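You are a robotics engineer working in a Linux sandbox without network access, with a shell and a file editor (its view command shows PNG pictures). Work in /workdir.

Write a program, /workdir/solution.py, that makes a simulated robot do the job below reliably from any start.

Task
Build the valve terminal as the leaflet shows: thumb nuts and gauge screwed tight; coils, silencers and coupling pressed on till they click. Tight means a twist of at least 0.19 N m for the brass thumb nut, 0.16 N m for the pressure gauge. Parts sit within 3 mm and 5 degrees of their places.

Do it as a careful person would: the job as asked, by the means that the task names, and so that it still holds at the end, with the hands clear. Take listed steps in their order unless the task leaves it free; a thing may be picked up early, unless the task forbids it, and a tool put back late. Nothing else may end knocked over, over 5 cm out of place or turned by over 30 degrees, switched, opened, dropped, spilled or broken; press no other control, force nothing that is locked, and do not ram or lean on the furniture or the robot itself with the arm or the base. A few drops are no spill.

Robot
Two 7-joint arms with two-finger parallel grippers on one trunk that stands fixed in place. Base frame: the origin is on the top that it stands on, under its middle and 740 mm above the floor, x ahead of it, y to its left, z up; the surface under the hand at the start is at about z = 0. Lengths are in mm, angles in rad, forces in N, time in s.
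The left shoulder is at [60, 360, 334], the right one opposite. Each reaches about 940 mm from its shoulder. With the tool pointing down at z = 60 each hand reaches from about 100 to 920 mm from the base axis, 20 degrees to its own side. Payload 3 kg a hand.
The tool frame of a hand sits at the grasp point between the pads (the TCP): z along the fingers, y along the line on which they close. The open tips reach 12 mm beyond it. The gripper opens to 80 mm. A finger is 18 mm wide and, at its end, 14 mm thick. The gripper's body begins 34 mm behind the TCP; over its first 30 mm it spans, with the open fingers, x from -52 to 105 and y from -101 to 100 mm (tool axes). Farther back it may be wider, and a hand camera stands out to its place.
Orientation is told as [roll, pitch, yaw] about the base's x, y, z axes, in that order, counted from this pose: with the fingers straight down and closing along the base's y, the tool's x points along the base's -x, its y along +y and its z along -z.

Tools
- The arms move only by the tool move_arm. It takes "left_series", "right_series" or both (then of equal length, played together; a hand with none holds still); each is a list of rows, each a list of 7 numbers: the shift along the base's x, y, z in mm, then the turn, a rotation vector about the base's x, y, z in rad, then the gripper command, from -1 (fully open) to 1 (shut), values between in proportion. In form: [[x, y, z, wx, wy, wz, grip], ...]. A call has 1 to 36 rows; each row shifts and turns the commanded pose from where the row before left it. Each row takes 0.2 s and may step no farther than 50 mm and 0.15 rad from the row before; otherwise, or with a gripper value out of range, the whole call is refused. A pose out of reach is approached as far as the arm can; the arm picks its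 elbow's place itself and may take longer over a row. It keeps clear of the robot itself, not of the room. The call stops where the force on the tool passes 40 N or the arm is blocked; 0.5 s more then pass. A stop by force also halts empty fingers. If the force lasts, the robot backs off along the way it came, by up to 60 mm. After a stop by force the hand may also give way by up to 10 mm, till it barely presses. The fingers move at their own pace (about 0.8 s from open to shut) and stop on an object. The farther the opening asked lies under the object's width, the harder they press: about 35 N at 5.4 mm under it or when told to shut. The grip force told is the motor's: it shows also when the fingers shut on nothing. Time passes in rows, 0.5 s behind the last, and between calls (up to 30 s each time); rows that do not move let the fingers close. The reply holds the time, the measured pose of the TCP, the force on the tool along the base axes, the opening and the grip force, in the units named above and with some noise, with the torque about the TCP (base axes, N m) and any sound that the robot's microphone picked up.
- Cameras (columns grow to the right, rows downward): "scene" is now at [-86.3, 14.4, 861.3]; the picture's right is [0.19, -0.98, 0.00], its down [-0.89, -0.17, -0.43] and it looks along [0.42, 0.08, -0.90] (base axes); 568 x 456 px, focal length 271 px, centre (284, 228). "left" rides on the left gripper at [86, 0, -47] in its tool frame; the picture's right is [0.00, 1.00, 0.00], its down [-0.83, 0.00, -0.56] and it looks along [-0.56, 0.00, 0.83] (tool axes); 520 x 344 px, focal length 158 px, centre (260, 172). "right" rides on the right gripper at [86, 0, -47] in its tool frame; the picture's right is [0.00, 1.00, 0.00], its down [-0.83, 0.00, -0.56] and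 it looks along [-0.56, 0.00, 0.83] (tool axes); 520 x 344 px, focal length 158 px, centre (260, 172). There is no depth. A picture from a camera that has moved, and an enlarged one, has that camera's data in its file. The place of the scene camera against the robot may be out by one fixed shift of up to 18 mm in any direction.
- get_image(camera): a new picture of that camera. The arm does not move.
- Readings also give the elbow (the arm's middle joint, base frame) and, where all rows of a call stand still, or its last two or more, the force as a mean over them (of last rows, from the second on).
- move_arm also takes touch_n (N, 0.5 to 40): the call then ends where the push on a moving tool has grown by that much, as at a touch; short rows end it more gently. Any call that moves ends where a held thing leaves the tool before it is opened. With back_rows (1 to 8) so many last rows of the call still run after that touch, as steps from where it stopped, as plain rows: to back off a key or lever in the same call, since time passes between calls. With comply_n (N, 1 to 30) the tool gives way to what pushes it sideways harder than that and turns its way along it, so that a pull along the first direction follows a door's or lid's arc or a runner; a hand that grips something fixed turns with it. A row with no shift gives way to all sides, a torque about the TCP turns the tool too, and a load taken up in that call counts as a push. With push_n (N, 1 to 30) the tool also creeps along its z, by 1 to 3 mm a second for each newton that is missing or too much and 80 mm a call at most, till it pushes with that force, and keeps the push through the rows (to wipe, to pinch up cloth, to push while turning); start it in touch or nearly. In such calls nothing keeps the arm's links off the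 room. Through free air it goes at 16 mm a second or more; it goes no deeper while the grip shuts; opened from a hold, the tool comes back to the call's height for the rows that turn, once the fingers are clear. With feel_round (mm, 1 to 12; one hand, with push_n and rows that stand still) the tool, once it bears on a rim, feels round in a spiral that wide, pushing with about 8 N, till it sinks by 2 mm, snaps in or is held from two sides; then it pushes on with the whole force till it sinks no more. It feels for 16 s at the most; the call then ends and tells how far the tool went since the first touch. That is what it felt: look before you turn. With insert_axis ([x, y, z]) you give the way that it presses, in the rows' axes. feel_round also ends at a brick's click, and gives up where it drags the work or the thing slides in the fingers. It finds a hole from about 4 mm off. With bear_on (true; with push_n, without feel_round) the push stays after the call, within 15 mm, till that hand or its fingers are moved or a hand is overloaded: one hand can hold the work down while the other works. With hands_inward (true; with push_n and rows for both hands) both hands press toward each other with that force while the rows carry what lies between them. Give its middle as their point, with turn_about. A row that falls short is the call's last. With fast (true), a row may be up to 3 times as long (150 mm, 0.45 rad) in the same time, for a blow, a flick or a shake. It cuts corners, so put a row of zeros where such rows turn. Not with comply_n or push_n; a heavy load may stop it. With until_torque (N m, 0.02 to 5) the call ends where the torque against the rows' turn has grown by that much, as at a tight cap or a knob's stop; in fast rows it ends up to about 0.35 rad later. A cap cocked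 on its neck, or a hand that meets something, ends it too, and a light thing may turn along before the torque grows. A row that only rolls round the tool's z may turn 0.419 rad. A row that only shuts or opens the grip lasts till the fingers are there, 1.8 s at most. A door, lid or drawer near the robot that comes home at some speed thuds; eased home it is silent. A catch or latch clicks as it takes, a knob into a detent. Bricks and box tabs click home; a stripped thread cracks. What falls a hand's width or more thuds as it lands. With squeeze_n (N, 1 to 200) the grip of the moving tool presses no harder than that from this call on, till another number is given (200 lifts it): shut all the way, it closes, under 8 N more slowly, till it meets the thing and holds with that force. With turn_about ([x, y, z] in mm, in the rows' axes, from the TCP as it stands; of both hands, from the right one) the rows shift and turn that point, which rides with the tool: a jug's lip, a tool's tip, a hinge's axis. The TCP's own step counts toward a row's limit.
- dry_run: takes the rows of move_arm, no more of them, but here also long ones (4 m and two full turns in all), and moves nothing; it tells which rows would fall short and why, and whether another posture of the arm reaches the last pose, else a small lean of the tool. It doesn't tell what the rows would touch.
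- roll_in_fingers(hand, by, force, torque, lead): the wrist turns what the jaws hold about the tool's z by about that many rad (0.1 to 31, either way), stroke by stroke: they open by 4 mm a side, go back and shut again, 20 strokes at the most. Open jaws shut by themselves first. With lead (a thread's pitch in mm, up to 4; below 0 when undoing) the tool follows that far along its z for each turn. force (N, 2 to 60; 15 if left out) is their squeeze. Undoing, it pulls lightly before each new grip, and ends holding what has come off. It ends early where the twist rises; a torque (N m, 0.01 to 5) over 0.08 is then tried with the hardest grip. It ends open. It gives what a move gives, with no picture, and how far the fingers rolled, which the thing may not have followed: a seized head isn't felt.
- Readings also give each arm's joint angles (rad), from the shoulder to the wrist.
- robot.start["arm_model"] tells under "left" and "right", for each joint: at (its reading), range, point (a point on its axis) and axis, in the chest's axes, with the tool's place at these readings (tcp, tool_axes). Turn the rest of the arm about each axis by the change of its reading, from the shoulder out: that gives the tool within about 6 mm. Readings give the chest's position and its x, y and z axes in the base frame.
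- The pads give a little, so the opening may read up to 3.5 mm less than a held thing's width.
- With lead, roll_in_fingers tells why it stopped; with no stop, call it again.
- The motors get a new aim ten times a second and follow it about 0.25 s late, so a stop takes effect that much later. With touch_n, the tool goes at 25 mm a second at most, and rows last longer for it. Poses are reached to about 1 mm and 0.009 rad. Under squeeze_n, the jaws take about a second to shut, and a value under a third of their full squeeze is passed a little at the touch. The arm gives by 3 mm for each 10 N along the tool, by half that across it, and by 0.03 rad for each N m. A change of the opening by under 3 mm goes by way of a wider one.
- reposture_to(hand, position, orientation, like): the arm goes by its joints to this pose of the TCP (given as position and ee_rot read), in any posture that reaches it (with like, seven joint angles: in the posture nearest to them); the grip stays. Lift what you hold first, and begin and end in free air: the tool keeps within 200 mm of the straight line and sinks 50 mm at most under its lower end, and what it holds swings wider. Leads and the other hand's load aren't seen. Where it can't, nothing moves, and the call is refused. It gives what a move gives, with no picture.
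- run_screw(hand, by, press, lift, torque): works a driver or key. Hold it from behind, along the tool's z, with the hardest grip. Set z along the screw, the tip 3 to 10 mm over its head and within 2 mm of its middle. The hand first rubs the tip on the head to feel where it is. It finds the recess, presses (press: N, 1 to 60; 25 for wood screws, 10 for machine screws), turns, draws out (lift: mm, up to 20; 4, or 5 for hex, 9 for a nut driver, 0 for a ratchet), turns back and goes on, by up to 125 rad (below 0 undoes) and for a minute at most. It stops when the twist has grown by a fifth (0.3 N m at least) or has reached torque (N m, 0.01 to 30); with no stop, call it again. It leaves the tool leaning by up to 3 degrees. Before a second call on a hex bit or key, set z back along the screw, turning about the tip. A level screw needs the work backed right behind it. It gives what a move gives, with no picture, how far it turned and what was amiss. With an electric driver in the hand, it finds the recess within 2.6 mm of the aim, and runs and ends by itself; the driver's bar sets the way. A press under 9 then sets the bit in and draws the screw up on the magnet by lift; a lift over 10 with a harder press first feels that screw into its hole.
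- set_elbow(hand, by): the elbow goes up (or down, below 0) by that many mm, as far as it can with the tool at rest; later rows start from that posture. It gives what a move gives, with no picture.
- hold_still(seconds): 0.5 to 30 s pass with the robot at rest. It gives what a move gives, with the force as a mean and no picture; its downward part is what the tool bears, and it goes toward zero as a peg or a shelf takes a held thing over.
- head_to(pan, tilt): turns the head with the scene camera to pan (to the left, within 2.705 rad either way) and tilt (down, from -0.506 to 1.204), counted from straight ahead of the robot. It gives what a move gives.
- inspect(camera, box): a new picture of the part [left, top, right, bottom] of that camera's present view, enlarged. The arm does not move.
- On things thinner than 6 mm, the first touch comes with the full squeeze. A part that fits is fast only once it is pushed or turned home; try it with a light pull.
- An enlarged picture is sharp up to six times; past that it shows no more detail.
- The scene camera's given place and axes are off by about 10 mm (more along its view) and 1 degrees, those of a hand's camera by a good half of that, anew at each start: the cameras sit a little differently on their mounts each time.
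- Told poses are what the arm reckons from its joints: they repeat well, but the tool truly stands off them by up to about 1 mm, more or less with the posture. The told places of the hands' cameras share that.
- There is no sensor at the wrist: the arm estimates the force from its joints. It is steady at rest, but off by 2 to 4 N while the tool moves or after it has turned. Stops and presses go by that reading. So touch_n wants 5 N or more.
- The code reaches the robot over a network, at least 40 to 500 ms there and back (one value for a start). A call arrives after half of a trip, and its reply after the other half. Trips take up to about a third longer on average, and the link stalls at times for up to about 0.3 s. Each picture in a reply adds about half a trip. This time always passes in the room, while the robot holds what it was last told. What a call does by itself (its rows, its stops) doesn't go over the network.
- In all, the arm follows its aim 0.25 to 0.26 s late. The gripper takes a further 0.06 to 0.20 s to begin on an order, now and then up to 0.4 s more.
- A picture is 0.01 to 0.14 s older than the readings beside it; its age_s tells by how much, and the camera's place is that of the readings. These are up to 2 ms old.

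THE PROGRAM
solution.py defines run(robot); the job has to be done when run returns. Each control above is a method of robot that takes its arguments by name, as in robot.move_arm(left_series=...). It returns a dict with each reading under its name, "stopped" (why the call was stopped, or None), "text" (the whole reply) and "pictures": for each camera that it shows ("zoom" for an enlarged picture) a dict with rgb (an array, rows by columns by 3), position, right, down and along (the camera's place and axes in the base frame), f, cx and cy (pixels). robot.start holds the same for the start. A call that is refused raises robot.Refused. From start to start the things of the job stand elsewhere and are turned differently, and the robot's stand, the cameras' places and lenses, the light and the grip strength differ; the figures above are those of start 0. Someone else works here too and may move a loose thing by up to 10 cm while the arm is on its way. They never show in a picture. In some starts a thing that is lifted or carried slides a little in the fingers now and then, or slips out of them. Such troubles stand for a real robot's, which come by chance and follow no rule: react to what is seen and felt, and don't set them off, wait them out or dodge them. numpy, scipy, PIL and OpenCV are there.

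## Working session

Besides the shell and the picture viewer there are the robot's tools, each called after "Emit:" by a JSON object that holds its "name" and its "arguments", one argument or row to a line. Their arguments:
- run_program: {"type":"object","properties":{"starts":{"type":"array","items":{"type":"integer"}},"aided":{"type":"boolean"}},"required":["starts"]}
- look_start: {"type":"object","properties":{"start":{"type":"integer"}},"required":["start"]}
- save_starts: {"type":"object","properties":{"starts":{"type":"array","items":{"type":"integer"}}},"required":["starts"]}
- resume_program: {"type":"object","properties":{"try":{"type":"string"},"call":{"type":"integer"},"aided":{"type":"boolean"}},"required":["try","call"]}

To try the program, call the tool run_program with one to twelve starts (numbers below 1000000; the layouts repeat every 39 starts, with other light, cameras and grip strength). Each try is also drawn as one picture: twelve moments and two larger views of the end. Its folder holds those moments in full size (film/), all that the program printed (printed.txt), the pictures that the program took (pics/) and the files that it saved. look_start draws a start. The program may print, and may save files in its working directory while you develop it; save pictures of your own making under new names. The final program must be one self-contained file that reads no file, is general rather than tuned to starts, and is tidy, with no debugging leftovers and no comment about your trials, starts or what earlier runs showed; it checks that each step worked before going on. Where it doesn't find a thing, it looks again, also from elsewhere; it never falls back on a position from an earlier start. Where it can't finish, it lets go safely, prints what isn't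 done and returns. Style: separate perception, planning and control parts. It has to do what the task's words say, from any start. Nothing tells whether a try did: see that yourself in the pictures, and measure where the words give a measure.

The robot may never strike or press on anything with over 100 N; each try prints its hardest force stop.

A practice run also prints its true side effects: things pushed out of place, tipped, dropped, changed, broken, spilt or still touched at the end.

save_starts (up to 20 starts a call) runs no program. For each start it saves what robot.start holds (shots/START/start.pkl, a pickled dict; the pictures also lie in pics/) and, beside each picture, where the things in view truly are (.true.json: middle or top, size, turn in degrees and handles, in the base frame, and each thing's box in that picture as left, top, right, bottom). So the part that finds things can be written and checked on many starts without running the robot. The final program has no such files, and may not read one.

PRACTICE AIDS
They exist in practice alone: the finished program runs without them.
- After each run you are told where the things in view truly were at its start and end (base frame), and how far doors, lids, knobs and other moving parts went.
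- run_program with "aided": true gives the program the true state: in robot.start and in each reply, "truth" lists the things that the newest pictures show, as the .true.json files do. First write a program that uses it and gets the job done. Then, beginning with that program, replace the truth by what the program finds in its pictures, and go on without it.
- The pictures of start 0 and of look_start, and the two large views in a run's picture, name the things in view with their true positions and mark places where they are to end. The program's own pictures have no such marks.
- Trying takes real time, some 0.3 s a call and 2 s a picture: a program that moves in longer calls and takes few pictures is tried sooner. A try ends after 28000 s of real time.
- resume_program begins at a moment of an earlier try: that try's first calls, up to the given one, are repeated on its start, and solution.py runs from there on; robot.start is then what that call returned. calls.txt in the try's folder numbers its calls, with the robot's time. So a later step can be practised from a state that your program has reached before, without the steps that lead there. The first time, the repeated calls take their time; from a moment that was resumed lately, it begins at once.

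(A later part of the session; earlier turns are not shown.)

```bash
cd /workdir && cat src/f_job.py
```

```text
# ======================================================================================================================
# The job
# ======================================================================================================================

def around(point, reach, height=0.0):
    """The corners of a box on the table round a point."""
    return np.array([*point[:2], height / 2]) + CORNERS * (reach, reach, height / 2)


class Job:
    """Works through the leaflet's steps with one arm at a time, while the other waits at the side."""

    ATTEMPTS = 20

    def __init__(self, robot):
        self.robot, self.scene = robot, Camera(robot, "scene")
        self.arms = {side: Arm(robot, side) for side in SIDES}
        self.arm = self.bench = self.planner = None
        self.aim = self.last_seen = None
        self.agenda, self.astray, self.unconfirmed, self.failures = list(agenda()), False, False, 0

    # Getting to know the bench ----------------------------------------------------------------------------------------

    def overview(self, pan, points):
        self.robot.head_to(pan=pan, tilt=1.2)
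        told = camera_pose(self.robot.get_image(camera="scene")["pictures"]["scene"])
        screens = MAST_SCREENS + [each for arm in self.arms.values() for each in arm.links.screens(arm.joints)]
        return self.scene.views(told, points, 4.2, screens)

    def sight_manifold(self):
        """Finds the manifold with the scene camera. Gives it, the head's pan and the views."""
        region = np.array([350, 0, 0]) + CORNERS * (270, 700, 0)
        for pan, yaws in ((0, 3), (0.5, 105), (-0.5, 105)):
            views = self.overview(pan, region)
            manifold = find_manifold(views, region.min(0), region.max(0), 0.03 * np.arange(-yaws, yaws + 1))
            if manifold and manifold.match > 0.5:
                return manifold, pan, views
        raise Mishap("the manifold was not found")

    def calibrate_hand(self, arm, manifold):
        """Finds how a hand's camera sits on its mount. Gives the manifold's pose as that arm measures it, or None."""
        room = Room([Thing(SURROUNDINGS, manifold), usual_leaflet(manifold)])
        top = carried(manifold, MANIFOLD.solids[0].middle + CORNERS * (80, 125, 14))
        views, sightings = [], []
        for tool in calibration_poses(arm.links, manifold):
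            if arm.gets_to(tool, room):
                view, = arm.look(top)
                yaws = bearing(manifold[:3, 0]) + 0.03 * np.arange(-1, 2)
                sighting = find_manifold([view], top.min(0) - 30, top.max(0) + 30, yaws)
                views.append(view)
                if sighting:
                    sightings.append((view, sighting.pose))
        arm.park(room)
        arm.camera.correction, measured = calibrate_closely(views, sightings, manifold) or (np.eye(4), None)
        return measured

    def prepare(self):
        """Parks the arms, calibrates the cameras on the manifold, and takes stock of the bench."""
        for arm in self.arms.values():
            arm.rise(308)
            arm.move(drawn_in(arm.links, arm.aim, 420))
            arm.park(Room([Thing(UNSEEN, pose())]))
        sighting, self.pan, views = self.sight_manifold()
        frames, rough = {}, raised(sighting.pose, -sighting.pose[2, 3])
        for arm in sorted(self.arms.values(), key=lambda arm: arm.links.polar(rough)[0]):
            frame = self.calibrate_hand(arm, next(iter(frames.values()), rough))
            if frame is not None:
                frames[arm.side] = frame
        if not frames:
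            raise Mishap("neither hand's camera made out the manifold")
        self.bench = Bench(frames)
        self.planner = Planner(self.bench)
        self.scene.correction = calibrate(views, [(views[0], sighting.pose)], self.bench.frame, 0.01)[0]
        views = self.overview(self.pan, self.bench.spots)
        behind = around(carried(self.bench.frame, (280, 0, 0)), 280)
        leaflet = find_leaflet(Ground(views, behind.min(0), behind.max(0)), self.bench.frame)
        self.bench.fixed.append(leaflet or usual_leaflet(self.bench.frame))
        self.bench.take_stock(views, self.bench.spots)
        return True

    def use(self, side):
        """Makes one arm, or none, the working one, after parking the one that has worked so far."""
        if self.arm and self.arm.side != side:
            self.arm.park(self.planner.room())
        self.arm = self.arms.get(side)

    def look_over(self, point, heading=0.0):
        """Takes stock round a point with a hand's camera."""
        room, busy = self.planner.room(), self.arm and self.arm.side
        options = [(cost + (side != busy), side, tool) for side, links in self.planner.arms.items()
                   for cost, tool in itertools.islice(lookouts(links, point * (1, 1, 0), heading, room), 2)]
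        self.bench.seen |= norm(self.bench.spots[:, :2] - point[:2], axis=1) < 40
        for _, side, tool in sorted(options, key=lambda option: option[0]):
            self.use(side)
            self.arm.asked = 80.0
            if self.arm.gets_to(tool, room):
                self.bench.take_stock(self.arm.look(around(point, 200, 50), 1.9), around(point, 240))
                return

    def search(self):
        """Looks about ever more widely, pausing after each look. A part that has gone astray is looked for first."""
        if self.astray:
            self.look_over(self.last_seen, heading_of(self.arm.tool))
            self.astray = False
        yield
        if self.last_seen is not None:
            for heading in (PI / 2, -PI / 2):
                self.look_over(self.last_seen, heading)
                yield
            self.use(None)
            self.bench.seen[:] = False
            self.bench.take_stock(self.overview(self.pan, self.bench.spots), self.bench.spots)
            yield
        for heading in (0.0, PI):
            while (spot := blind_spot(self.bench.spots[~self.bench.seen], self.bench.frame)) is not None:
                self.look_over(spot, heading)
                yield
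            self.bench.seen[:] = heading > 0

    # Taking a part ----------------------------------------------------------------------------------------------------

    def choose(self, step, things):
        """A plan for one of the things that the step can use, else for one that is in the way of these."""
        busy, parts = self.arm and self.arm.side, [thing for thing in things if thing.kind in PARTS]
        wanted = [thing for thing in parts if thing.kind is step.part]
        plan = (self.planner.plan(step, [thing for thing in parts if thing.middle[2] > MANIFOLD_TOP + 1], busy)
                or self.planner.plan(step, wanted, busy) or self.planner.drag(wanted))
        for reach in (35, 110):
            plan = plan or self.planner.plan(step, [thing for thing in parts if thing.kind is not step.part and any(
                gaps(each.kind.solids, carried(inv(each.pose), thing.points())).min() < reach
                for each in self.bench.loose if each.kind is step.part)], busy)
        if wanted and not plan:
            self.last_seen = wanted[0].middle
        return plan

    def go_above(self, plan):
        self.use(plan.side)
        self.aim, self.last_seen, self.arm.asked = plan.pick.tool, plan.thing.middle, min(plan.pick.opening, 80.0)
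        self.arm.travel(lifted(self.aim, plan.grasp and plan.grasp.load), self.planner.room(), then=[self.aim])

    def approach(self, step):
        """Brings a hand over a part for the step. Gives a plan made from a close look at it, and that look."""
        for _ in self.search():
            for _ in range(4):
                plan = self.choose(step, self.bench.loose)
                if not plan:
                    break
                self.go_above(plan)
                views = self.arm.look(np.vstack([around(plan.thing.middle, 65, 30), plan.thing.points()]))
                plan.thing.match = 0.0
                found = self.bench.take_stock(views, around(plan.thing.middle, 170), close=True)
                plan = self.choose(step, [thing for thing in found if norm(thing.middle - plan.thing.middle) < 35])
                if plan and plan.side == self.arm.side:
                    if norm(difference(self.aim, plan.pick.tool)[1]) > 0.15:
                        self.go_above(plan)
                    return plan, views
        raise LookupError(f"no {step.part.name} was found that the hands can take")

    def drag(self, plan):
        """Presses on a part with the fingertips and draws it over the table."""
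        arm, tool = self.arm, plan.pick.tool
        arm.move(lifted(tool), raised(tool, 10))
        arm.lower(raised(tool, 4))
        arm.press(7, 1.4)
        arm.play(between(arm.aim, moved(arm.aim, plan.drag), 5), push_n=7)
        self.bench.loose.remove(plan.thing)
        self.bench.loose.append(Thing(plan.thing.kind, moved(plan.thing.pose, plan.drag)))
        arm.rise()

    def fetch(self, plan, views):
        """Takes up a part, after a last look from just above it."""
        arm, thing = self.arm, plan.thing
        hover = lifted(plan.pick.tool, height=thing.points()[:, 2].max() + 8)
        arm.move(lifted(hover), hover)
        close = arm.look(carried(thing.pose, thing.kind.middle + CORNERS * (thing.kind.size / 2 + 10)))
        latest = fit_pose(close, thing, ON_LEVEL, self.bench.built())
        if latest.match < 0.4 or norm(latest.middle - thing.middle) > 3:
            raise Mishap(f"the {thing.kind.name} is not where it was seen")
        change = fit_pose(views + close, latest, ON_LEVEL, self.bench.built(), reach=1.5).pose @ inv(thing.pose)
        if not thing.kind.period and thing.tilt() < 0.3:
            change = pose(carried(change, thing.middle) - thing.middle)
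        arm.move(change @ hover)
        arm.lower(change @ plan.pick.tool)
        arm.take(plan.grasp._replace(load=squared(as_held(Thing(thing.kind, change @ thing.pose), arm.tool))))
        self.bench.loose.remove(thing)
        self.failures = 0
        arm.rise()

    # Putting it on ----------------------------------------------------------------------------------------------------

    def check_load(self):
        """Looks how the part sits in the fingers."""
        arm, kind = self.arm, self.arm.load.kind
        if not arm.holds():
            raise Mishap(f"the {kind.name} has left the fingers")
        corners = carried(arm.load.pose, kind.middle + CORNERS * (kind.size / 2 + 8))
        load = fit_load(arm.look(carried(arm.tool, corners)), arm.tool, arm.load)
        if load.match > 0.3:
            arm.grasp = arm.grasp._replace(load=load)

    def carry(self, choose_place, above):
        """Carries the part to just above a place, looking at it on the way and choosing anew if it has slid."""
        arm = self.arm
        for _ in range(3):
            place, load = choose_place(), arm.load
            if place.tool is None:
                return None
            self.aim = place.tool
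            arm.travel(lifted(raised(place.tool, above), load), self.planner.room(), [raised(place.tool, above), place.tool])
            arm.move(raised(place.tool, above + 12))
            self.check_load()
            shift, turn = difference(load.pose, arm.load.pose)
            if norm(shift) < 2 and norm(turn) < 0.05:
                place = place._replace(tool=place.tool @ load.pose @ inv(arm.load.pose))
                arm.settle(raised(place.tool, above), arm.load.pose[:3, 3])
                return place
        raise Mishap(f"the {arm.load.kind.name} keeps sliding in the fingers")

    def set_down(self):
        """Sets the part down in a free place, from which it is easier to take."""
        arm = self.arm
        place = self.carry(lambda: self.planner.resting(arm.side, arm.grasp), 5)
        if not place:
            raise Mishap(f"there is no place to set the {arm.load.kind.name} down")
        arm.press(6, 1.2)
        thing = Thing(arm.load.kind, arm.tool @ arm.load.pose)
        arm.release(place.opening)
        self.bench.loose.append(thing)
        self.last_seen = thing.middle
        arm.rise()

    def insert(self, step):
        """Pushes the part from just above its seat onto it, or onto the beginning of its thread."""
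        arm, part = self.arm, step.part

        def short():
            return (arm.tool @ arm.load.pose)[2, 3] - step.seat[2, 3] - part.thread

        engaged = (part.entry - part.thread) / 2
        clicked, before = False, np.inf
        while not clicked and 1 < short() < before - 1:
            before, clicked = short(), arm.press(8, short() / 12 + 0.8, comply_n=3)
        if not clicked and short() > engaged:
            clicked = arm.press(10, 1, feel_round=3)
        for force in (16, 24, 30) if part.clicks else ():
            if not clicked and short() < engaged:
                clicked = arm.press(force, 1.5, comply_n=3)
        if not clicked and (part.clicks or short() > engaged):
            raise Mishap(f"the {part.name} stays {short():.1f} mm short of its seat")

    def sight_on_seat(self, step):
        """The part as the hand's camera sees it on its seat or on its thread. None if it does not show there."""
        seat, part = self.bench.seat(step, self.arm.side), step.part
        views = self.arm.look(carried(seat, part.middle + CORNERS * (part.size / 2 + 14)))
        return fit_seated(views, Thing(part, seat), [each for each in self.bench.built()
                                                     if each is not self.bench.on_seat(step)])

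    def confirm(self, step):
        """Makes sure that the part is on its seat, looking from other sides if need be."""
        arm, seat = self.arm, self.bench.seat(step, self.arm.side)
        self.last_seen, self.astray = seat[:3, 3], True
        arm.rise()
        others = lookouts(arm.links, seat[:3, 3], heading_of(arm.tool) + PI / 2, self.planner.room())
        for _, tool in [(0, arm.aim), *itertools.islice(others, 0, 4, 3)]:
            if (tool is arm.aim or arm.gets_to(tool, self.planner.room())) and self.sight_on_seat(step):
                self.bench.seated.append(Thing(step.part, raised(seat, step.part.thread)))
                self.astray = self.unconfirmed = False
                return True
        self.unconfirmed = False
        raise Mishap(f"the {step.part.name} is not seen on its seat")

    def put_on(self, step):
        """Gets a part and puts it on. Tells whether it did, or only moved a part to get at it better."""
        if self.unconfirmed:
            return self.confirm(step)
        if not (self.arm and self.arm.grasp):
            plan, views = self.approach(step)
            if not plan.grasp:
                self.drag(plan)
                return False
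            self.fetch(plan, views)
        arm, part = self.arm, step.part
        place = arm.load.kind is part and self.failures < 2 and self.carry(
            lambda: self.planner.seating(arm.side, step, arm.grasp), part.entry - part.thread + 5)
        if not place:
            self.set_down()
            return False
        self.insert(step)
        self.unconfirmed = True
        arm.release(place.opening)
        return self.confirm(step)

    # Screwing ---------------------------------------------------------------------------------------------------------

    def grip_on_thread(self, step, height):
        """Grips the part where it stands on its thread, at a height over its seat. Gives the way to turn it."""
        stroke = self.planner.stroke(step, self.arm and self.arm.side)
        if not stroke:
            raise LookupError(f"neither hand can turn the {step.part.name}")
        self.use(stroke.side)
        arm, self.aim, self.arm.asked = self.arm, stroke.tool, stroke.opening
        sweep = [moved(stroke.tool, turn=(0, 0, -angle)) for angle in np.linspace(0, stroke.angle, 4)]
        arm.travel(lifted(stroke.tool), self.planner.room(), then=sweep)
        arm.move(raised(stroke.tool, height + 16))
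        arm.lower(raised(stroke.tool, height))
        arm.grip(0)
        if abs(arm.opening - step.part.widths[1]) > 3.5:
            raise Mishap(f"the fingers closed to {arm.opening} mm on the {step.part.name}")
        return stroke

    def run_down(self, step, stroke, gap):
        """Turns the gripped part till, by the count of its turns, only a gap is left under it."""
        arm, thing = self.arm, self.bench.on_seat(step)
        while (height := thing.pose[2, 3] - step.seat[2, 3]) > gap + 0.05:
            turned, stopped = arm.screw(min(stroke.angle, (height - gap) / THREAD_PITCH * 2 * PI), 0.45)
            thing.pose = raised(thing.pose, -turned / (2 * PI) * THREAD_PITCH)
            arm.regrip(raised(stroke.tool, thing.pose[2, 3] - step.seat[2, 3]), stroke.opening)
            if stopped and turned < 0.8:
                break

    def tighten(self, step, stroke):
        """Turns the gripped part slowly till, twice in a row, a fresh grip at once meets more than the twist asked.

        The arm's reading of the twist wanders, hence the margin. It shrinks if the pads slip before it is reached.
        """
        arm, firm, total = self.arm, 0, 0.0
        while firm < 2 and total < 4 * PI:
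            margin = np.interp(total, (PI, 3 * PI), (0.14, 0.03))
            turned, stopped = arm.screw(min(stroke.angle, 2.0), TIGHT[step.part] + margin, pace=0.1)
            firm, total = firm + 1 if stopped and turned < 0.6 else 0, total + max(turned, 0.3)
            arm.regrip(stroke.tool, stroke.opening)
        return firm == 2

    def screw(self, step, tight):
        """Screws a part down till it nearly bears on its seat, and then tight if asked."""
        thing = self.bench.on_seat(step)
        stroke = self.grip_on_thread(step, thing.pose[2, 3] - step.seat[2, 3])
        self.run_down(step, stroke, 0.3)
        firm = tight and self.tighten(step, stroke)
        self.arm.grip(stroke.opening)
        self.arm.rise()
        seen = self.sight_on_seat(step)
        if seen and seen.pose[2, 3] > step.seat[2, 3] + 1.5:
            thing.pose = seen.pose
            raise Mishap(f"the {step.part.name} stays {seen.pose[2, 3] - step.seat[2, 3]:.1f} mm over its seat")
        if tight and not firm:
            raise Mishap(f"the twist on the {step.part.name} does not rise to {TIGHT[step.part]} N m")
        return True

    # The whole --------------------------------------------------------------------------------------------------------

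    def recover(self, mishap):
        """Backs away after a mishap, with open fingers unless they still hold their part."""
        print(f"trying again: {mishap}")
        arm = self.arm
        if not arm:
            return
        if self.aim is not None:
            self.planner.setbacks += [(arm.side, self.aim)] * (1 + isinstance(mishap, OutOfReach))
        self.failures += 1
        if arm.grasp and not arm.holds():
            self.last_seen, self.astray = arm.tool[:3, 3], True
        if arm.asked == 0 and not arm.holds():
            arm.release(arm.opening + 8)
        arm.play(between(arm.aim, lifted(arm.aim, arm.load), 15))

    def persist(self, action, *arguments):
        """Repeats an action until it tells that it has worked."""
        for _ in range(self.ATTEMPTS):
            try:
                if action(*arguments):
                    return
            except (Mishap, self.robot.Refused) as mishap:
                self.recover(mishap)
        raise LookupError("too many attempts have failed")

    def build(self):
        self.persist(self.prepare)
        while self.agenda:
            work, step = self.agenda[0]
            self.last_seen = None
            if work == PUT_ON:
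                self.persist(self.put_on, step)
            else:
                self.persist(self.screw, step, work == TIGHTEN)
            self.agenda.pop(0)

    def withdraw(self):
        """Sets down what the hand may still hold, and parks the arm."""
        if self.arm and self.arm.grasp:
            self.set_down()
        self.use(None)
        return True


def run(robot):
    job = Job(robot)
    for stage in (job.build, lambda: job.persist(job.withdraw)):
        try:
            stage()
        except (Mishap, LookupError, robot.Refused) as trouble:
            print(f"giving up: {trouble}")
    for work, step in job.agenda:
        print(f"not done: {work} the {step.part.name}")
```

```bash
cd /workdir && cat src/d_planning.py
```

```text
# ======================================================================================================================
# Planning
# ======================================================================================================================

SIDES = {"right": -1, "left": 1}
SHOULDERS = {side: np.array([60.0, 360 * sign, 334]) for side, sign in SIDES.items()}
JOINT_LOW = np.array([-2.862, -1.728, -2.862, 0.47, -2.862, -0.576, -3.648])
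JOINT_HIGH = np.array([2.862, 1.728, 2.862, 3.0, 2.862, 3.124, 2.077])
# Out at the side and back, where an arm is least in the way of the other one and of the scene camera.
PARKED = np.array([-2.6, -0.3, 0.3, 2.4, 0.1, 1.04, -0.06])
UPPER_ARM, FOREARM, WRIST = np.array([82.5, 0, 316]), np.array([-82.5, 0, 384]), np.array([-88.0, 0, 207])
# The robot's columns and its mast: place, height, true radius, and the distance that the robot keeps from each.
PILLARS = (((60, -360), 420, 74, 108), ((60, 360), 420, 74, 108), ((0, 0), 420, 36, 42))
CLEAR_HEIGHT = 102.0  # above everything on the manifold and round it
TURNINGS = ((0, 1), (0.4, 1), (0, 0.6))  # the shares of a way during which the tool may turn
RANDOM = np.random.default_rng(0)
PUT_ON, RUN_DOWN, TIGHTEN = "put on", "run down", "tighten"


def agenda():
    """The work in its order. One nut alone would lever the bar up, so it is tightened only when both are down."""
    first_nut, second_nut = (step for step in STEPS if step.part is NUT)
    for step in STEPS:
        yield PUT_ON, step
        if step is first_nut:
            yield RUN_DOWN, step
        elif step.part.thread:
            yield from ((TIGHTEN, each) for each in ((step, first_nut, step) if step is second_nut else (step,)))


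def tool_pose(position, heading, lean=0.0):
    """The tool pointing down, its camera looking toward the heading; with a lean its body goes that way."""
    return pose(position, (0, 0, heading)) @ pose(turn=(0, lean + PI, 0))


def heading_of(tool):
    return bearing(tool[:3, 1]) - PI / 2


def about(axis, angles):
    """Rotation matrices about y (axis 1) or z (axis 2)."""
    first, second = (axis + 1) % 3, (axis + 2) % 3
    matrix = np.zeros((*np.shape(angles), 3, 3))
    matrix[..., axis, axis] = 1
    matrix[..., first, first] = matrix[..., second, second] = np.cos(angles)
    matrix[..., second, first] = np.sin(angles)
    matrix[..., first, second] = -matrix[..., second, first]
    return matrix


def rod(start, end, radius):
    """A cylinder between two points, as solids and their pose."""
    way = unit(end - start)
    turn = unit(np.cross((0, 0, 1), way) + 1e-7) * angle_between(way, (0, 0, 1))
    return [cylinder(radius, (0, norm(end - start)))], pose(start, turn)


MAST_SCREENS = [rod(np.zeros(3), np.array([-200.0, 0, 700]), 30),
                ([box((-70, 68), (-32, 32), (0, 200)), cylinder(60, (0, 20))], pose())]


def elbow_height(joints):
    """How far the elbow is over the shoulder."""
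    return np.cos(joints[..., 1]) * UPPER_ARM[2] - np.sin(joints[..., 1]) * np.cos(joints[..., 2]) * UPPER_ARM[0]


def awkwardness(joints):
    """It grows as joints near their stops, as the arm twists, as the elbow drops, and as the arm stretches."""
    return (2 * np.maximum(0.5 - np.minimum(joints - JOINT_LOW, JOINT_HIGH - joints), 0).sum(-1)
            + np.abs(joints) @ (0.05, 0, 0.2, 0, 0.5, 0, 0.1) + np.maximum(150 - elbow_height(joints), 0) / 60
            + 3 * np.maximum(1.2 - joints[..., 3], 0))


# Poses of the tool along a way, and the joint angles at each.
Trace = namedtuple("Trace", "tools postures")


class Kinematics:
    """The links of one arm. The left one is the right one's mirror image."""

    def __init__(self, side):
        self.side, self.shoulder = side, SHOULDERS[side]
        self.mirror = np.diag([1.0, -SIDES[side], 1])

    def chain(self, joints):
        """The tool's pose, and a point on each joint's axis and that axis."""
        turns = list(itertools.accumulate((about(2 - k % 2, angle) for k, angle in enumerate(joints)), np.matmul))
        elbow = self.shoulder + self.mirror @ turns[2] @ UPPER_ARM
        wrist = elbow + self.mirror @ turns[3] @ FOREARM
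        tool = pose(wrist + self.mirror @ turns[5] @ WRIST)
        tool[:3, :3] = self.mirror @ turns[6] @ self.mirror
        axes = np.array([turn[:, 2 - k % 2] for k, turn in enumerate(turns)]) @ self.mirror * self.mirror[1, 1]
        return tool, np.array([self.shoulder] * 3 + [elbow, wrist, wrist, tool[:3, 3]]), axes

    def screens(self, joints):
        """The links as they stand in a camera's way."""
        tool, points, axes = self.chain(joints)
        shoulder, elbow, wrist = points[2:5]
        foot = shoulder * (1, 1, 0)
        return [rod(foot, shoulder, 76), ([box((-160, 25), (-92, 92), (0, 12))], pose(foot)),
                rod(shoulder - 135 * axes[1], shoulder + 135 * axes[1], 66), rod(shoulder, elbow, 90),
                rod(elbow - 115 * axes[3], elbow + 115 * axes[3], 66), rod(elbow, wrist, 95),
                rod(wrist, carried(tool, (0, 0, -207)), 70)]

    def postures(self, tool):
        """Joint angles that give a pose, and how awkward each posture is; the easiest first."""
        last = np.arange(JOINT_LOW[6], JOINT_HIGH[6], 0.04)
        hand = self.mirror @ tool[:3, :3] @ self.mirror @ about(2, -last)
        wrist = self.mirror @ (tool[:3, 3] - self.shoulder) - hand @ WRIST
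        upper, fore = norm(UPPER_ARM), norm(FOREARM)
        bends = np.arctan2(UPPER_ARM[0], UPPER_ARM[2]) - np.arctan2(FOREARM[0], FOREARM[2])
        found = []
        with np.errstate(invalid="ignore"):
            q4 = np.arccos((np.sum(wrist ** 2, 1) - upper ** 2 - fore ** 2) / (2 * upper * fore)) + bends
            in_forearm, in_hand = FOREARM + about(1, -q4) @ UPPER_ARM, np.einsum("nij,ni->nj", hand, wrist)
            spread = np.arccos(in_forearm[:, 2] / np.hypot(in_hand[:, 0], in_hand[:, 2]))
            for wrist_sign in (1, -1):
                q6 = wrapped(wrist_sign * spread - np.arctan2(in_hand[:, 0], in_hand[:, 2]))
                q5 = wrapped(bearing(in_forearm.T) - bearing(np.einsum("nij,nj->in", about(1, q6), in_hand)))
                arm = hand @ about(1, -q6) @ about(2, -q5) @ about(1, -q4)
                for sign in (1, -1):
                    found.append(np.c_[bearing(sign * arm[:, :, 2].T), sign * np.arccos(arm[:, 2, 2]),
                                       np.arctan2(sign * arm[:, 2, 1], -sign * arm[:, 2, 0]), q4, q5, q6, last]
                                 [wrist[:, 2] > -200])
            joints = np.vstack(found)
            joints = joints[(np.minimum(joints - JOINT_LOW, JOINT_HIGH - joints).min(1) > 0.08)
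                            & (elbow_height(joints) > -40)]
        costs = awkwardness(joints)
        return joints[np.argsort(costs)], np.sort(costs)

    def strain(self, tool):
        """How awkward the easiest posture is at a pose, and how near that lies to either arm's column."""
        crowding = max(340 - norm(tool[:2, 3] - self.shoulder[:2] * (1, -1)), 0) / 20
        cramping = 2 * ramp(self.polar(tool)[0], 350, 320)
        return min(self.postures(raised(tool, 20) if cramping else tool)[1], default=np.inf) + crowding + cramping

    def solve(self, joints, goal):
        """The posture that gives a pose with the least motion of the joints. None if the arm falls short."""
        low, high = JOINT_LOW + 0.02, JOINT_HIGH - 0.02
        before = np.inf
        for _ in range(30):
            tool, points, axes = self.chain(joints)
            shift, turn = difference(tool, goal)
            miss = np.r_[shift / 300, turn]
            if norm(miss) < 0.005:
                return joints
            if norm(miss) > 0.97 * before:
                break
            before = norm(miss)
            slopes, free = np.vstack([np.cross(axes, tool[:3, 3] - points).T / 300, axes.T]), np.ones(7, bool)
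            for _ in range(2):
                step = (slopes * free).T @ np.linalg.solve(slopes * free @ slopes.T + 1e-3 * np.eye(6), miss)
                free &= ((joints > low) | (step > 0)) & ((joints < high) | (step < 0))
            joints = np.clip(joints + step / max(1, np.abs(step).max() / 0.15), low, high)
        return None

    def trace(self, joints, tools, load, then=()):
        """The poses as the arm can follow them, and go straight on through those that come then. None if it can't.

        Near its column the elbow and the wrist come to their stops. The tool is leaned as far as it takes to spare
        them, without hanging lower for it, except at the poses that come then.
        """
        stages, lean, traced = [(tool, 0.6) for tool in tools], 0.0, Trace([], [])
        for start, end in zip([tools[-1], *then], then):
            stages += [(tool, 0.6) for tool in between(start, end)[:-1]] + [(end, 0)]
        for tool, give in stages:
            axis, spare = self.chain(joints)[2][5], 0.09 if give else 0.04
            for lean in np.arange(max(lean - 0.12, 0), give, 0.06) if give else (0,):
                goal = lifted(moved(tool, turn=lean * axis), load, lowest(tool, load)) if lean else tool
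                found = self.solve(joints, goal)
                if found is not None and min(JOINT_HIGH[3] - found[3], found[5] - JOINT_LOW[5]) > spare:
                    break
            else:
                return None
            joints = found
            traced.tools.append(goal)
            traced.postures.append(joints)
        return traced

    def arrivals(self, joints, goal, then, load):
        """Unlike postures at the goal from which the arm gets on through the poses that come then, the best first."""
        first, tried = (then or [goal])[0], []
        postures, costs = self.postures(first)
        for posture in postures[np.argsort(costs + 0.1 * norm(postures - joints, axis=1))]:
            if all(norm(posture - other) > 0.7 for other in tried):
                tried.append(posture)
                upward = self.trace(posture, between(first, goal, 30), load)
                if upward and self.trace(upward.postures[-1], upward.tools[-1:], load, then):
                    yield upward.postures[-1]

    def polar(self, tool):
        """Radius and bearing of the tool about the arm's column."""
        offset = tool[:2, 3] - self.shoulder[:2]
        return norm(offset), bearing(offset)

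    def place(self, radius, azimuth, z):
        return self.shoulder * (1, 1, 0) + radius * level(azimuth) + (0, 0, z)


class Room:
    """What the hand has to keep clear of: the table, the robot's pillars and the given things."""

    HAND_POINTS = np.vstack([surface(solid, 25) for solid in HAND_BODY])

    def __init__(self, things):
        self.points = np.vstack([thing.points() for thing in things] + [np.zeros((0, 3))])

    def near(self, point, radius, above=-1.0):
        room = Room([])
        room.points = self.points[(norm(self.points[:, :2] - point[:2], axis=1) < radius) & (self.points[:, 2] > above)]
        return room

    def gap(self, solids, frame):
        """The distance of solids from the things, counted up to 30 mm."""
        points = carried(inv(frame), self.points)
        low = np.min([solid.middle - solid.half for solid in solids], 0) - 30
        high = np.max([solid.middle + solid.half for solid in solids], 0) + 30
        return gaps(solids, points[((points > low) & (points < high)).all(1)]).min(initial=30.0)

    def clearance(self, tool, opening, load=None):
        """The distance of the hand, and of the load that it holds, from the things.

        It is below zero also where they are in the table or too near the robot.
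        """
        body = carried(tool, self.HAND_POINTS)
        rest = carried(tool, finger_corners(opening))
        if min(body[:, 2].min() - 2, rest[:, 2].min()) < 0.7:
            return -1.0
        clearance = self.gap(HAND_BODY + fingers(opening), tool)
        if load:
            rest = np.vstack([rest, carried(tool, load.points()[::7])])
            clearance = min(clearance, self.gap(load.kind.solids, tool @ load.pose))
        for place, height, radius, berth in PILLARS:
            for points, least in ((body, berth), (rest, radius)):
                if ((norm(points[:, :2] - place, axis=1) < least) & (points[:, 2] < height)).any():
                    return -1.0
        return clearance

    def is_free(self, tools, opening, load, margin=8.0):
        return all(self.near(tool[:3, 3], 330, 60).clearance(tool, opening, load) > margin for tool in tools)


def extent(load):
    """Points all over the open hand and its load, in the tool's frame."""
    return np.vstack([Room.HAND_POINTS, OPEN_FINGERS] + ([load.points()] if load else []))


def lowest(tool, load):
    return carried(tool, extent(load))[:, 2].min()


def lifted(tool, load=None, height=CLEAR_HEIGHT):
    """The pose straight above at which the hand and its load hang no lower than a height."""
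    return raised(tool, max(height - lowest(tool, load), 0))


def through(start, tools, step=45.0):
    """Closely spaced poses on the straight ways from the start through some poses."""
    return [each for a, b in zip([start, *tools], tools) for each in between(a, b, step)]


def route(arm, start, goal, turn, bulge=0.0, rise=0.0, turning=(0, 1)):
    """Poses that swing round the arm's column from start to goal while the tool turns about the vertical.

    The way bulges outward and rises by so much in its middle; the tool turns during the given share of it.
    """
    (first, begin), (last, end) = arm.polar(start), arm.polar(goal)
    leaning = difference(start, moved(goal, turn=(0, 0, -turn)))[1]
    length = np.hypot((end - begin) * max(first, last), last - first) + abs(goal[2, 3] - start[2, 3])
    count = int(max((length + 3 * abs(bulge) + 3 * rise) / 45,
                    (abs(turn) + norm(leaning)) / 0.14 / (turning[1] - turning[0]))) + 1
    tools = []
    for share in np.arange(1, count + 1) / count:
        hump, turned = min(3 * share, 1, 3 - 3 * share), ramp(share, *turning)
        tool = spin(turn * turned) @ pose(turn=leaning * turned) @ start
        tool[:3, 3] = arm.place(first + (last - first) * share + bulge * hump, begin + (end - begin) * share,
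                                start[2, 3] + (goal[2, 3] - start[2, 3]) * share + rise * hump)
        tools.append(tool)
    return tools


def routes(arm, joints, start, goal, then, room, opening, load):
    """Free ways to the goal that the arm can follow from its posture, each with the way on through what comes then."""
    shortest, tolerable = wrapped(heading_of(goal) - heading_of(start)), arm.strain(goal) + 2
    for turn in (shortest, shortest - np.copysign(2 * PI, shortest)):
        ways = (route(arm, start, goal, turn, bulge, rise, turning)
                for rise in (0, 130) for bulge in (0, -70, 70, -150, 150) for turning in TURNINGS)
        for tools in itertools.islice((way for way in ways if room.is_free(way[:-1], opening, load)), 4):
            traced = arm.trace(joints, tools, load, then)
< truncated lines 290-337 >
...ay[1:]
    return None


def drawn_in(arm, tool, radius):
    """The tool shifted toward the arm's column till it is within a radius of it."""
    present, azimuth = arm.polar(tool)
    return moved(tool, min(radius - present, 0) * level(azimuth))


# A way to hold a thing: the tool's pose, the width between the pads, the thing in the tool's frame, and its cost.
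Grasp = namedtuple("Grasp", "tool width load cost")
# A pose of the tool at which it takes or leaves a thing, the opening of the fingers there, and the cost of both.
Visit = namedtuple("Visit", "cost tool opening")


def as_held(thing, tool):
    """The thing in the tool's frame. A round thing's own turn tells nothing, so its y is laid along the tool's."""
    frame = inv(tool) @ thing.pose
    if thing.kind.period == 0:
        frame = frame @ spin(bearing(frame[1, :2]) - PI / 2)
    return Thing(thing.kind, frame, thing.match)


def squared(load):
    """The load as the closing pads leave it: midway between them, and square to them."""
    across = max((sign * load.pose[:3, axis] for axis in (0, 1) for sign in (-1, 1)), key=lambda way: way[1])
    frame = moved(load.pose, turn=np.cross(across, (0, 1, 0)), about=(0, 0, 0))
    return Thing(load.kind, moved(frame, (0, -frame[1, 3], 0)), load.match)


def skew(load):
    """The angle by which the tool leans against the axis of its load."""
    return angle_between(load.pose[:3, 2], (0, 0, -1))


def grasps(thing, leans):
    """Ways to take a thing with the tool leaning by the given angles. The pads close level, or nearly so."""
    part, upright = thing.kind, thing.tilt() < 0.3
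    if part.period:
        ways = [(bearing(thing.pose[:3, axis]), width) for axis, width in part.widths.items()
                if abs(thing.pose[2, axis]) < 0.5]
    else:
        bearings = np.arange(12) * PI / 12 if abs(thing.pose[2, 2]) > 0.99 else [bearing(thing.pose[:3, 2]) + PI / 2]
        ways = [(way, part.widths[1]) for way in bearings]
    core = carried(thing.pose, (0, 0, np.mean(part.zone)))
    floor = max(thing.points()[:, 2].min(), 0)
    top = carried(thing.pose, [(0, 0, z) for z in part.zone])[:, 2].max() + (8 if part.period and not upright else 0)
    rolls = (0,) if upright or part.period else (0, 0.2, -0.2)
    for (way, width), side, lean, roll in itertools.product(ways, (-1, 1), leans, rolls):
        tool = moved(tool_pose(core, way + side * PI / 2, lean), turn=roll * thing.pose[:3, 2])
        if upright and lean == 0:
            tools = [moved(tool, carried(thing.pose, (0, 0, hold)) - core) @ pose((along, 0, 0))
                     for along, hold in part.holds]
        else:
            tool = moved(tool, -3 * tool[:3, 2])
            tip = carried(tool, finger_corners(width + 10))[:, 2].min()
            lift = max(floor + 1.2 - tip, 4 - carried(tool, Room.HAND_POINTS)[:, 2].min(), 0)
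            tools = [raised(tool, lift)] if tip + lift < top - 2.5 else []
        for rank, tool in enumerate(tools):
            if gaps(HAND_BODY, carried(inv(tool), thing.points())).min() > 3:
                cost = 1.2 * rank + 30 * abs(lean) / np.ptp(part.zone) + 20 * abs(roll)
                yield Grasp(tool, width, as_held(thing, tool), cost)


def visit(room, tool, width, plays):
    """How the hand best stands at a pose, with one of the given plays between each pad and the thing."""
    best = Visit(np.inf, tool, width)
    for play in plays:
        clearance = room.clearance(tool, width + 2 * play)
        cost = max(10 - clearance, 0) ** 2 / 8 + (plays[0] - play) / 3
        if clearance > 1.0 and cost < best.cost:
            best = Visit(cost, tool, width + 2 * play)
        if clearance > 10:
            break
    return best


def seatings(room, seat, grasp):
    """The ways in which the hand can stand with its load on the seat, or on the beginning of its thread."""
    part, slant = grasp.load.kind, skew(grasp.load)
    if slant > (1.1 if part.clicks or part.thread else 0.3):
        return []
    room = room.near(seat[:3, 3], 300, above=MANIFOLD_TOP + 1 if slant < 0.3 else -1.0)
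    return [visit(room, raised(seat, part.thread) @ spin(angle) @ inv(grasp.load.pose), grasp.width, (7, 4, 2.5))
            for angle in np.arange(0, 2 * PI - 0.01, part.period or PI / 8)]


def restings(grasp, rest):
    """Poses of the tool, over the origin, in which it sets its load down in a way of resting, or all but does."""
    load, hand = grasp.load, np.vstack([Room.HAND_POINTS, finger_corners(grasp.width)])
    for twist in (0, PI)[:1 if load.kind.period > PI else 2]:
        exact = rest @ spin(twist) @ inv(load.pose)
        lean = np.arctan2(exact[2, 0], -exact[2, 2])
        if abs(exact[2, 1]) > 0.1:
            continue
        for short in (0, 0.07, 0.14, 0.21):
            tool = exact @ pose(turn=(0, np.sign(lean) * short, 0))
            tool = raised(tool, 0.3 - carried(tool, load.points())[:, 2].min())
            lift = max(1 - carried(tool, hand)[:, 2].min(), 3 - carried(tool, Room.HAND_POINTS)[:, 2].min(), 0)
            if lift < 3:
                yield moved(tool, (*-carried(tool, load.middle)[:2], lift))
                break


def lookouts(arm, point, heading, room):
    """Poses from which the hand's camera looks at a point on the table, the handiest first."""
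    options = []
    for way, (back, height) in itertools.product(np.arange(12) * PI / 6, ((20, 150), (110, 170), (200, 220))):
        tool = tool_pose((*(point - back * level(way))[:2], height), way)
        cost = arm.strain(tool) + 0.5 * abs(wrapped(way - heading)) + back / 70
        eye = carried(tool, (86, 0, -47))
        sight = eye + np.linspace(0, 0.8, 12)[:, None] * (point - eye)
        if cost < np.inf and all(norm(sight[:, :2] - pillar[0], axis=1).min() > pillar[2] + 15 for pillar in PILLARS):
            options.append((cost, tool))
    for cost, tool in sorted(options, key=lambda option: option[0]):
        if room.is_free([tool], 80, None, margin=20):
            yield cost, tool


def blind_spot(unseen, manifold):
    """The middle of the largest patch among the unseen spots on which a part could stand. None if there is none."""
    for place, _, radius, _ in PILLARS:
        unseen = unseen[norm(unseen[:, :2] - place, axis=1) > radius + 15]
    if not len(unseen):
        return None
    company = KDTree(unseen).query_ball_point(unseen, 100, return_length=True)
    best = np.argmax(company * np.exp(-norm(unseen - manifold[:3, 3], axis=1) / 300))
    return unseen[best] if company[best] > 2 else None


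def calibration_poses(arm, manifold):
    """Poses that differ in place, height and heading, and in which the hand's camera sees the manifold."""
    radius, azimuth = arm.polar(manifold)
    middle = arm.place(np.clip(radius, 350, 640), azimuth, 0)
    return [tool_pose(middle + carried(spin(azimuth), offset), azimuth + turn)
            for offset, turn in (((0, 70, 210), -0.3), ((20, 50, 130), -0.9), ((-10, 0, 125), 0),
                                 ((20, -50, 130), 0.9), ((0, -70, 210), 0.3))]


# A way to get a thing: with which arm, how the hand stands for it, and either its grasp or by how much it is dragged.
Plan = namedtuple("Plan", "cost side thing pick grasp drag", defaults=[None] * 5)
# A way to turn a part on its seat: with which arm, from which pose of the tool, with which opening, by which angle.
Stroke = namedtuple("Stroke", "cost side tool opening angle")


class Planner:
    """Chooses how things are taken and left. It shuns the poses at which something has gone wrong before."""

    LEANS = (0.3, -0.3, 0.6, -0.52, 0.78, 0.88, 0.98)
    DETOUR = 9.0  # the cost of setting a thing down and taking it anew

    def __init__(self, bench):
        self.bench, self.setbacks = bench, []
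        self.arms = {side: Kinematics(side) for side in bench.frames}

    def room(self, without=None):
        return Room([thing for thing in self.bench.things() if thing is not without])

    def misgiving(self, side, tool):
        offsets = [difference(other, tool) for each, other in self.setbacks if each == side]
        turns = np.array([norm(turn) for shift, turn in offsets if norm(shift) < 20])
        return len(turns) + 2 * np.sum(turns < 0.45) ** 2

    def easiest(self, side, visits):
        """The visit that suits an arm best, with the arm's strain in its cost."""
        best = Visit(np.inf, None, None)
        for each in sorted(visits, key=lambda each: each.cost):
            if each.cost >= best.cost:
                break
            cost = each.cost + self.arms[side].strain(each.tool) + self.misgiving(side, each.tool)
            if cost < best.cost:
                best = each._replace(cost=cost)
        return best

    def seating(self, side, step, grasp):
        return self.easiest(side, seatings(self.room(), self.bench.seat(step, side), grasp))

    def stroke(self, step, busy):
        """The best way to turn the part of a step about its thread. None if there is none."""
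        part, strokes, notch = step.part, [], PI / 16
        room = Room([Thing(thing.kind, raised(thing.pose, 4 * (thing in self.bench.loose)))
                     for thing in self.bench.things() if thing is not self.bench.on_seat(step)])
        for (side, arm), play in itertools.product(self.arms.items(), (4, 2.5)):
            place, opening = carried(self.bench.seat(step, side), (0, 0, part.holds[0][1])), part.widths[1] + 2 * play
            near, tools = room.near(place, 300, MANIFOLD_TOP + 1), [tool_pose(place, k * notch) for k in range(32)]
            barred = np.array([k * notch for k, tool in enumerate(tools) if near.clearance(tool, opening) < 1.5])
            for middle in tools:
                for joints, strain in itertools.islice(zip(*arm.postures(middle)), 1):
                    free = np.abs(wrapped(barred - heading_of(middle))).min(initial=PI) - notch
                    half = min(free, joints[6] - JOINT_LOW[6] - 0.4, JOINT_HIGH[6] - joints[6] - 0.4, 2.2)
                    if half > 0.15:
                        start = moved(middle, turn=(0, 0, half))
                        cost = strain + part.thread / half - play / 3 + (side != busy) + self.misgiving(side, start)
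                        strokes.append(Stroke(cost, side, start, opening, 2 * half))
        return min(strokes, key=lambda stroke: stroke.cost, default=None)

    def clearings(self, side):
        """Free places on the table that suit both this arm and the one nearest to the manifold, the best first."""
        spots = self.bench.spots[self.bench.seen]
        others = np.vstack([self.room().points[::3], self.bench.spots[~self.bench.seen]])
        costs = np.maximum(110 - KDTree(others[:, :2]).query(spots[:, :2])[0], 0) / 12
        for each in (side, next(iter(self.arms))):
            costs += np.maximum(np.abs(norm(spots[:, :2] - SHOULDERS[each][:2], axis=1) - 480) - 100, 0) / 50
        costs += np.maximum(170 - spots[:, 0], 0) / 10
        chosen = []
        for spot in spots[np.argsort(costs)[:150]]:
            if all(norm(spot - other) > 60 for other in chosen):
                chosen.append(spot)
        return chosen[:4]

    def resting(self, side, grasp):
        """How the hand best sets its load down in a free place, as nearly upright as it can."""
        room, visits = self.room(), []
        for spot in self.clearings(side):
            near = room.near(spot, 300)
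            for rest in grasp.load.kind.rests:
                for tool, angle in itertools.product(restings(grasp, rest), np.arange(8) * PI / 4):
                    each = visit(near, pose(spot, (0, 0, angle)) @ tool, grasp.width, (8,))
                    visits.append(each._replace(cost=each.cost + 6 * angle_between(rest[:3, 2], (0, 0, 1))))
        return self.easiest(side, visits)

    def picks(self, things, leans, busy):
        """The ways to take up one of the things, the cheapest first. Changing from the busy arm costs something."""
        plans = []
        for thing in things:
            room = self.room(without=thing).near(thing.middle, 320)
            for grasp in grasps(thing, leans):
                pick = visit(room, grasp.tool, grasp.width, (9, 5, 2.5))
                cost = 3 * (1 - thing.match) + grasp.cost
                plans += [Plan(cost + self.easiest(side, [pick]).cost + 1.5 * (side != busy), side, thing, pick, grasp)
                          for side in self.arms]
        return sorted(plans, key=lambda plan: plan.cost)

    def plan(self, step, things, busy):
        """The best way to take up one of the things: to seat it, else to set it down better. None if there is none."""
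        best, endings = Plan(np.inf), {}
        for leans in ((0,), self.LEANS):
            for plan in self.picks(things, leans, busy):
                if plan.cost >= best.cost:
                    break
                key = (plan.side, plan.thing.kind, *np.round(plan.grasp.load.pose.ravel(), 1))
                if key not in endings:
                    cost = self.seating(plan.side, step, plan.grasp).cost if plan.thing.kind is step.part else np.inf
                    endings[key] = cost if cost < np.inf else self.DETOUR + self.resting(plan.side, plan.grasp).cost
                cost = plan.cost + endings[key] + 3 * skew(plan.grasp.load)
                if cost < best.cost:
                    best = plan._replace(cost=cost)
            if best.cost < self.DETOUR:
                break
        return best if best.thing else None



    def drag(self, things):
        """The best way to drag a flat thing under the fingertips to where it can be taken. None if there is none."""
        plans = []
        for thing, side in itertools.product([thing for thing in things if thing.kind in (BAR, PLATE)], (-1, 1)):
            room, part = self.room(without=thing).near(thing.middle, 400), thing.kind
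            tool = tool_pose(thing.middle + (0, 0, part.size[2] / 2 + TIP), bearing(thing.pose[:3, 0]) + side * PI / 2)
            pick, margin = Visit(0, tool, min(part.size[0] - 30, 40)), min(room.gap(part.solids, thing.pose), 5) - 0.5
            for way in map(level, np.arange(12) * PI / 6):
                for length in range(0, 130, 8):
                    there = Thing(part, moved(thing.pose, length * way))
                    if room.gap(part.solids, there.pose) < margin or room.clearance(moved(tool, length * way),
                                                                                    pick.opening) < 1.5:
                        break
                    cost = length / 30 + min(visit(room, each.tool, each.width, (9, 5)).cost + each.cost
                                             for each in grasps(there, (0,)))
                    plans += [Plan(cost + self.easiest(side, [pick]).cost, side, thing, pick, drag=length * way)
                              for side in self.arms if cost < np.inf]
        return min([plan for plan in plans if plan.cost < np.inf], key=lambda plan: plan.cost, default=None)
```

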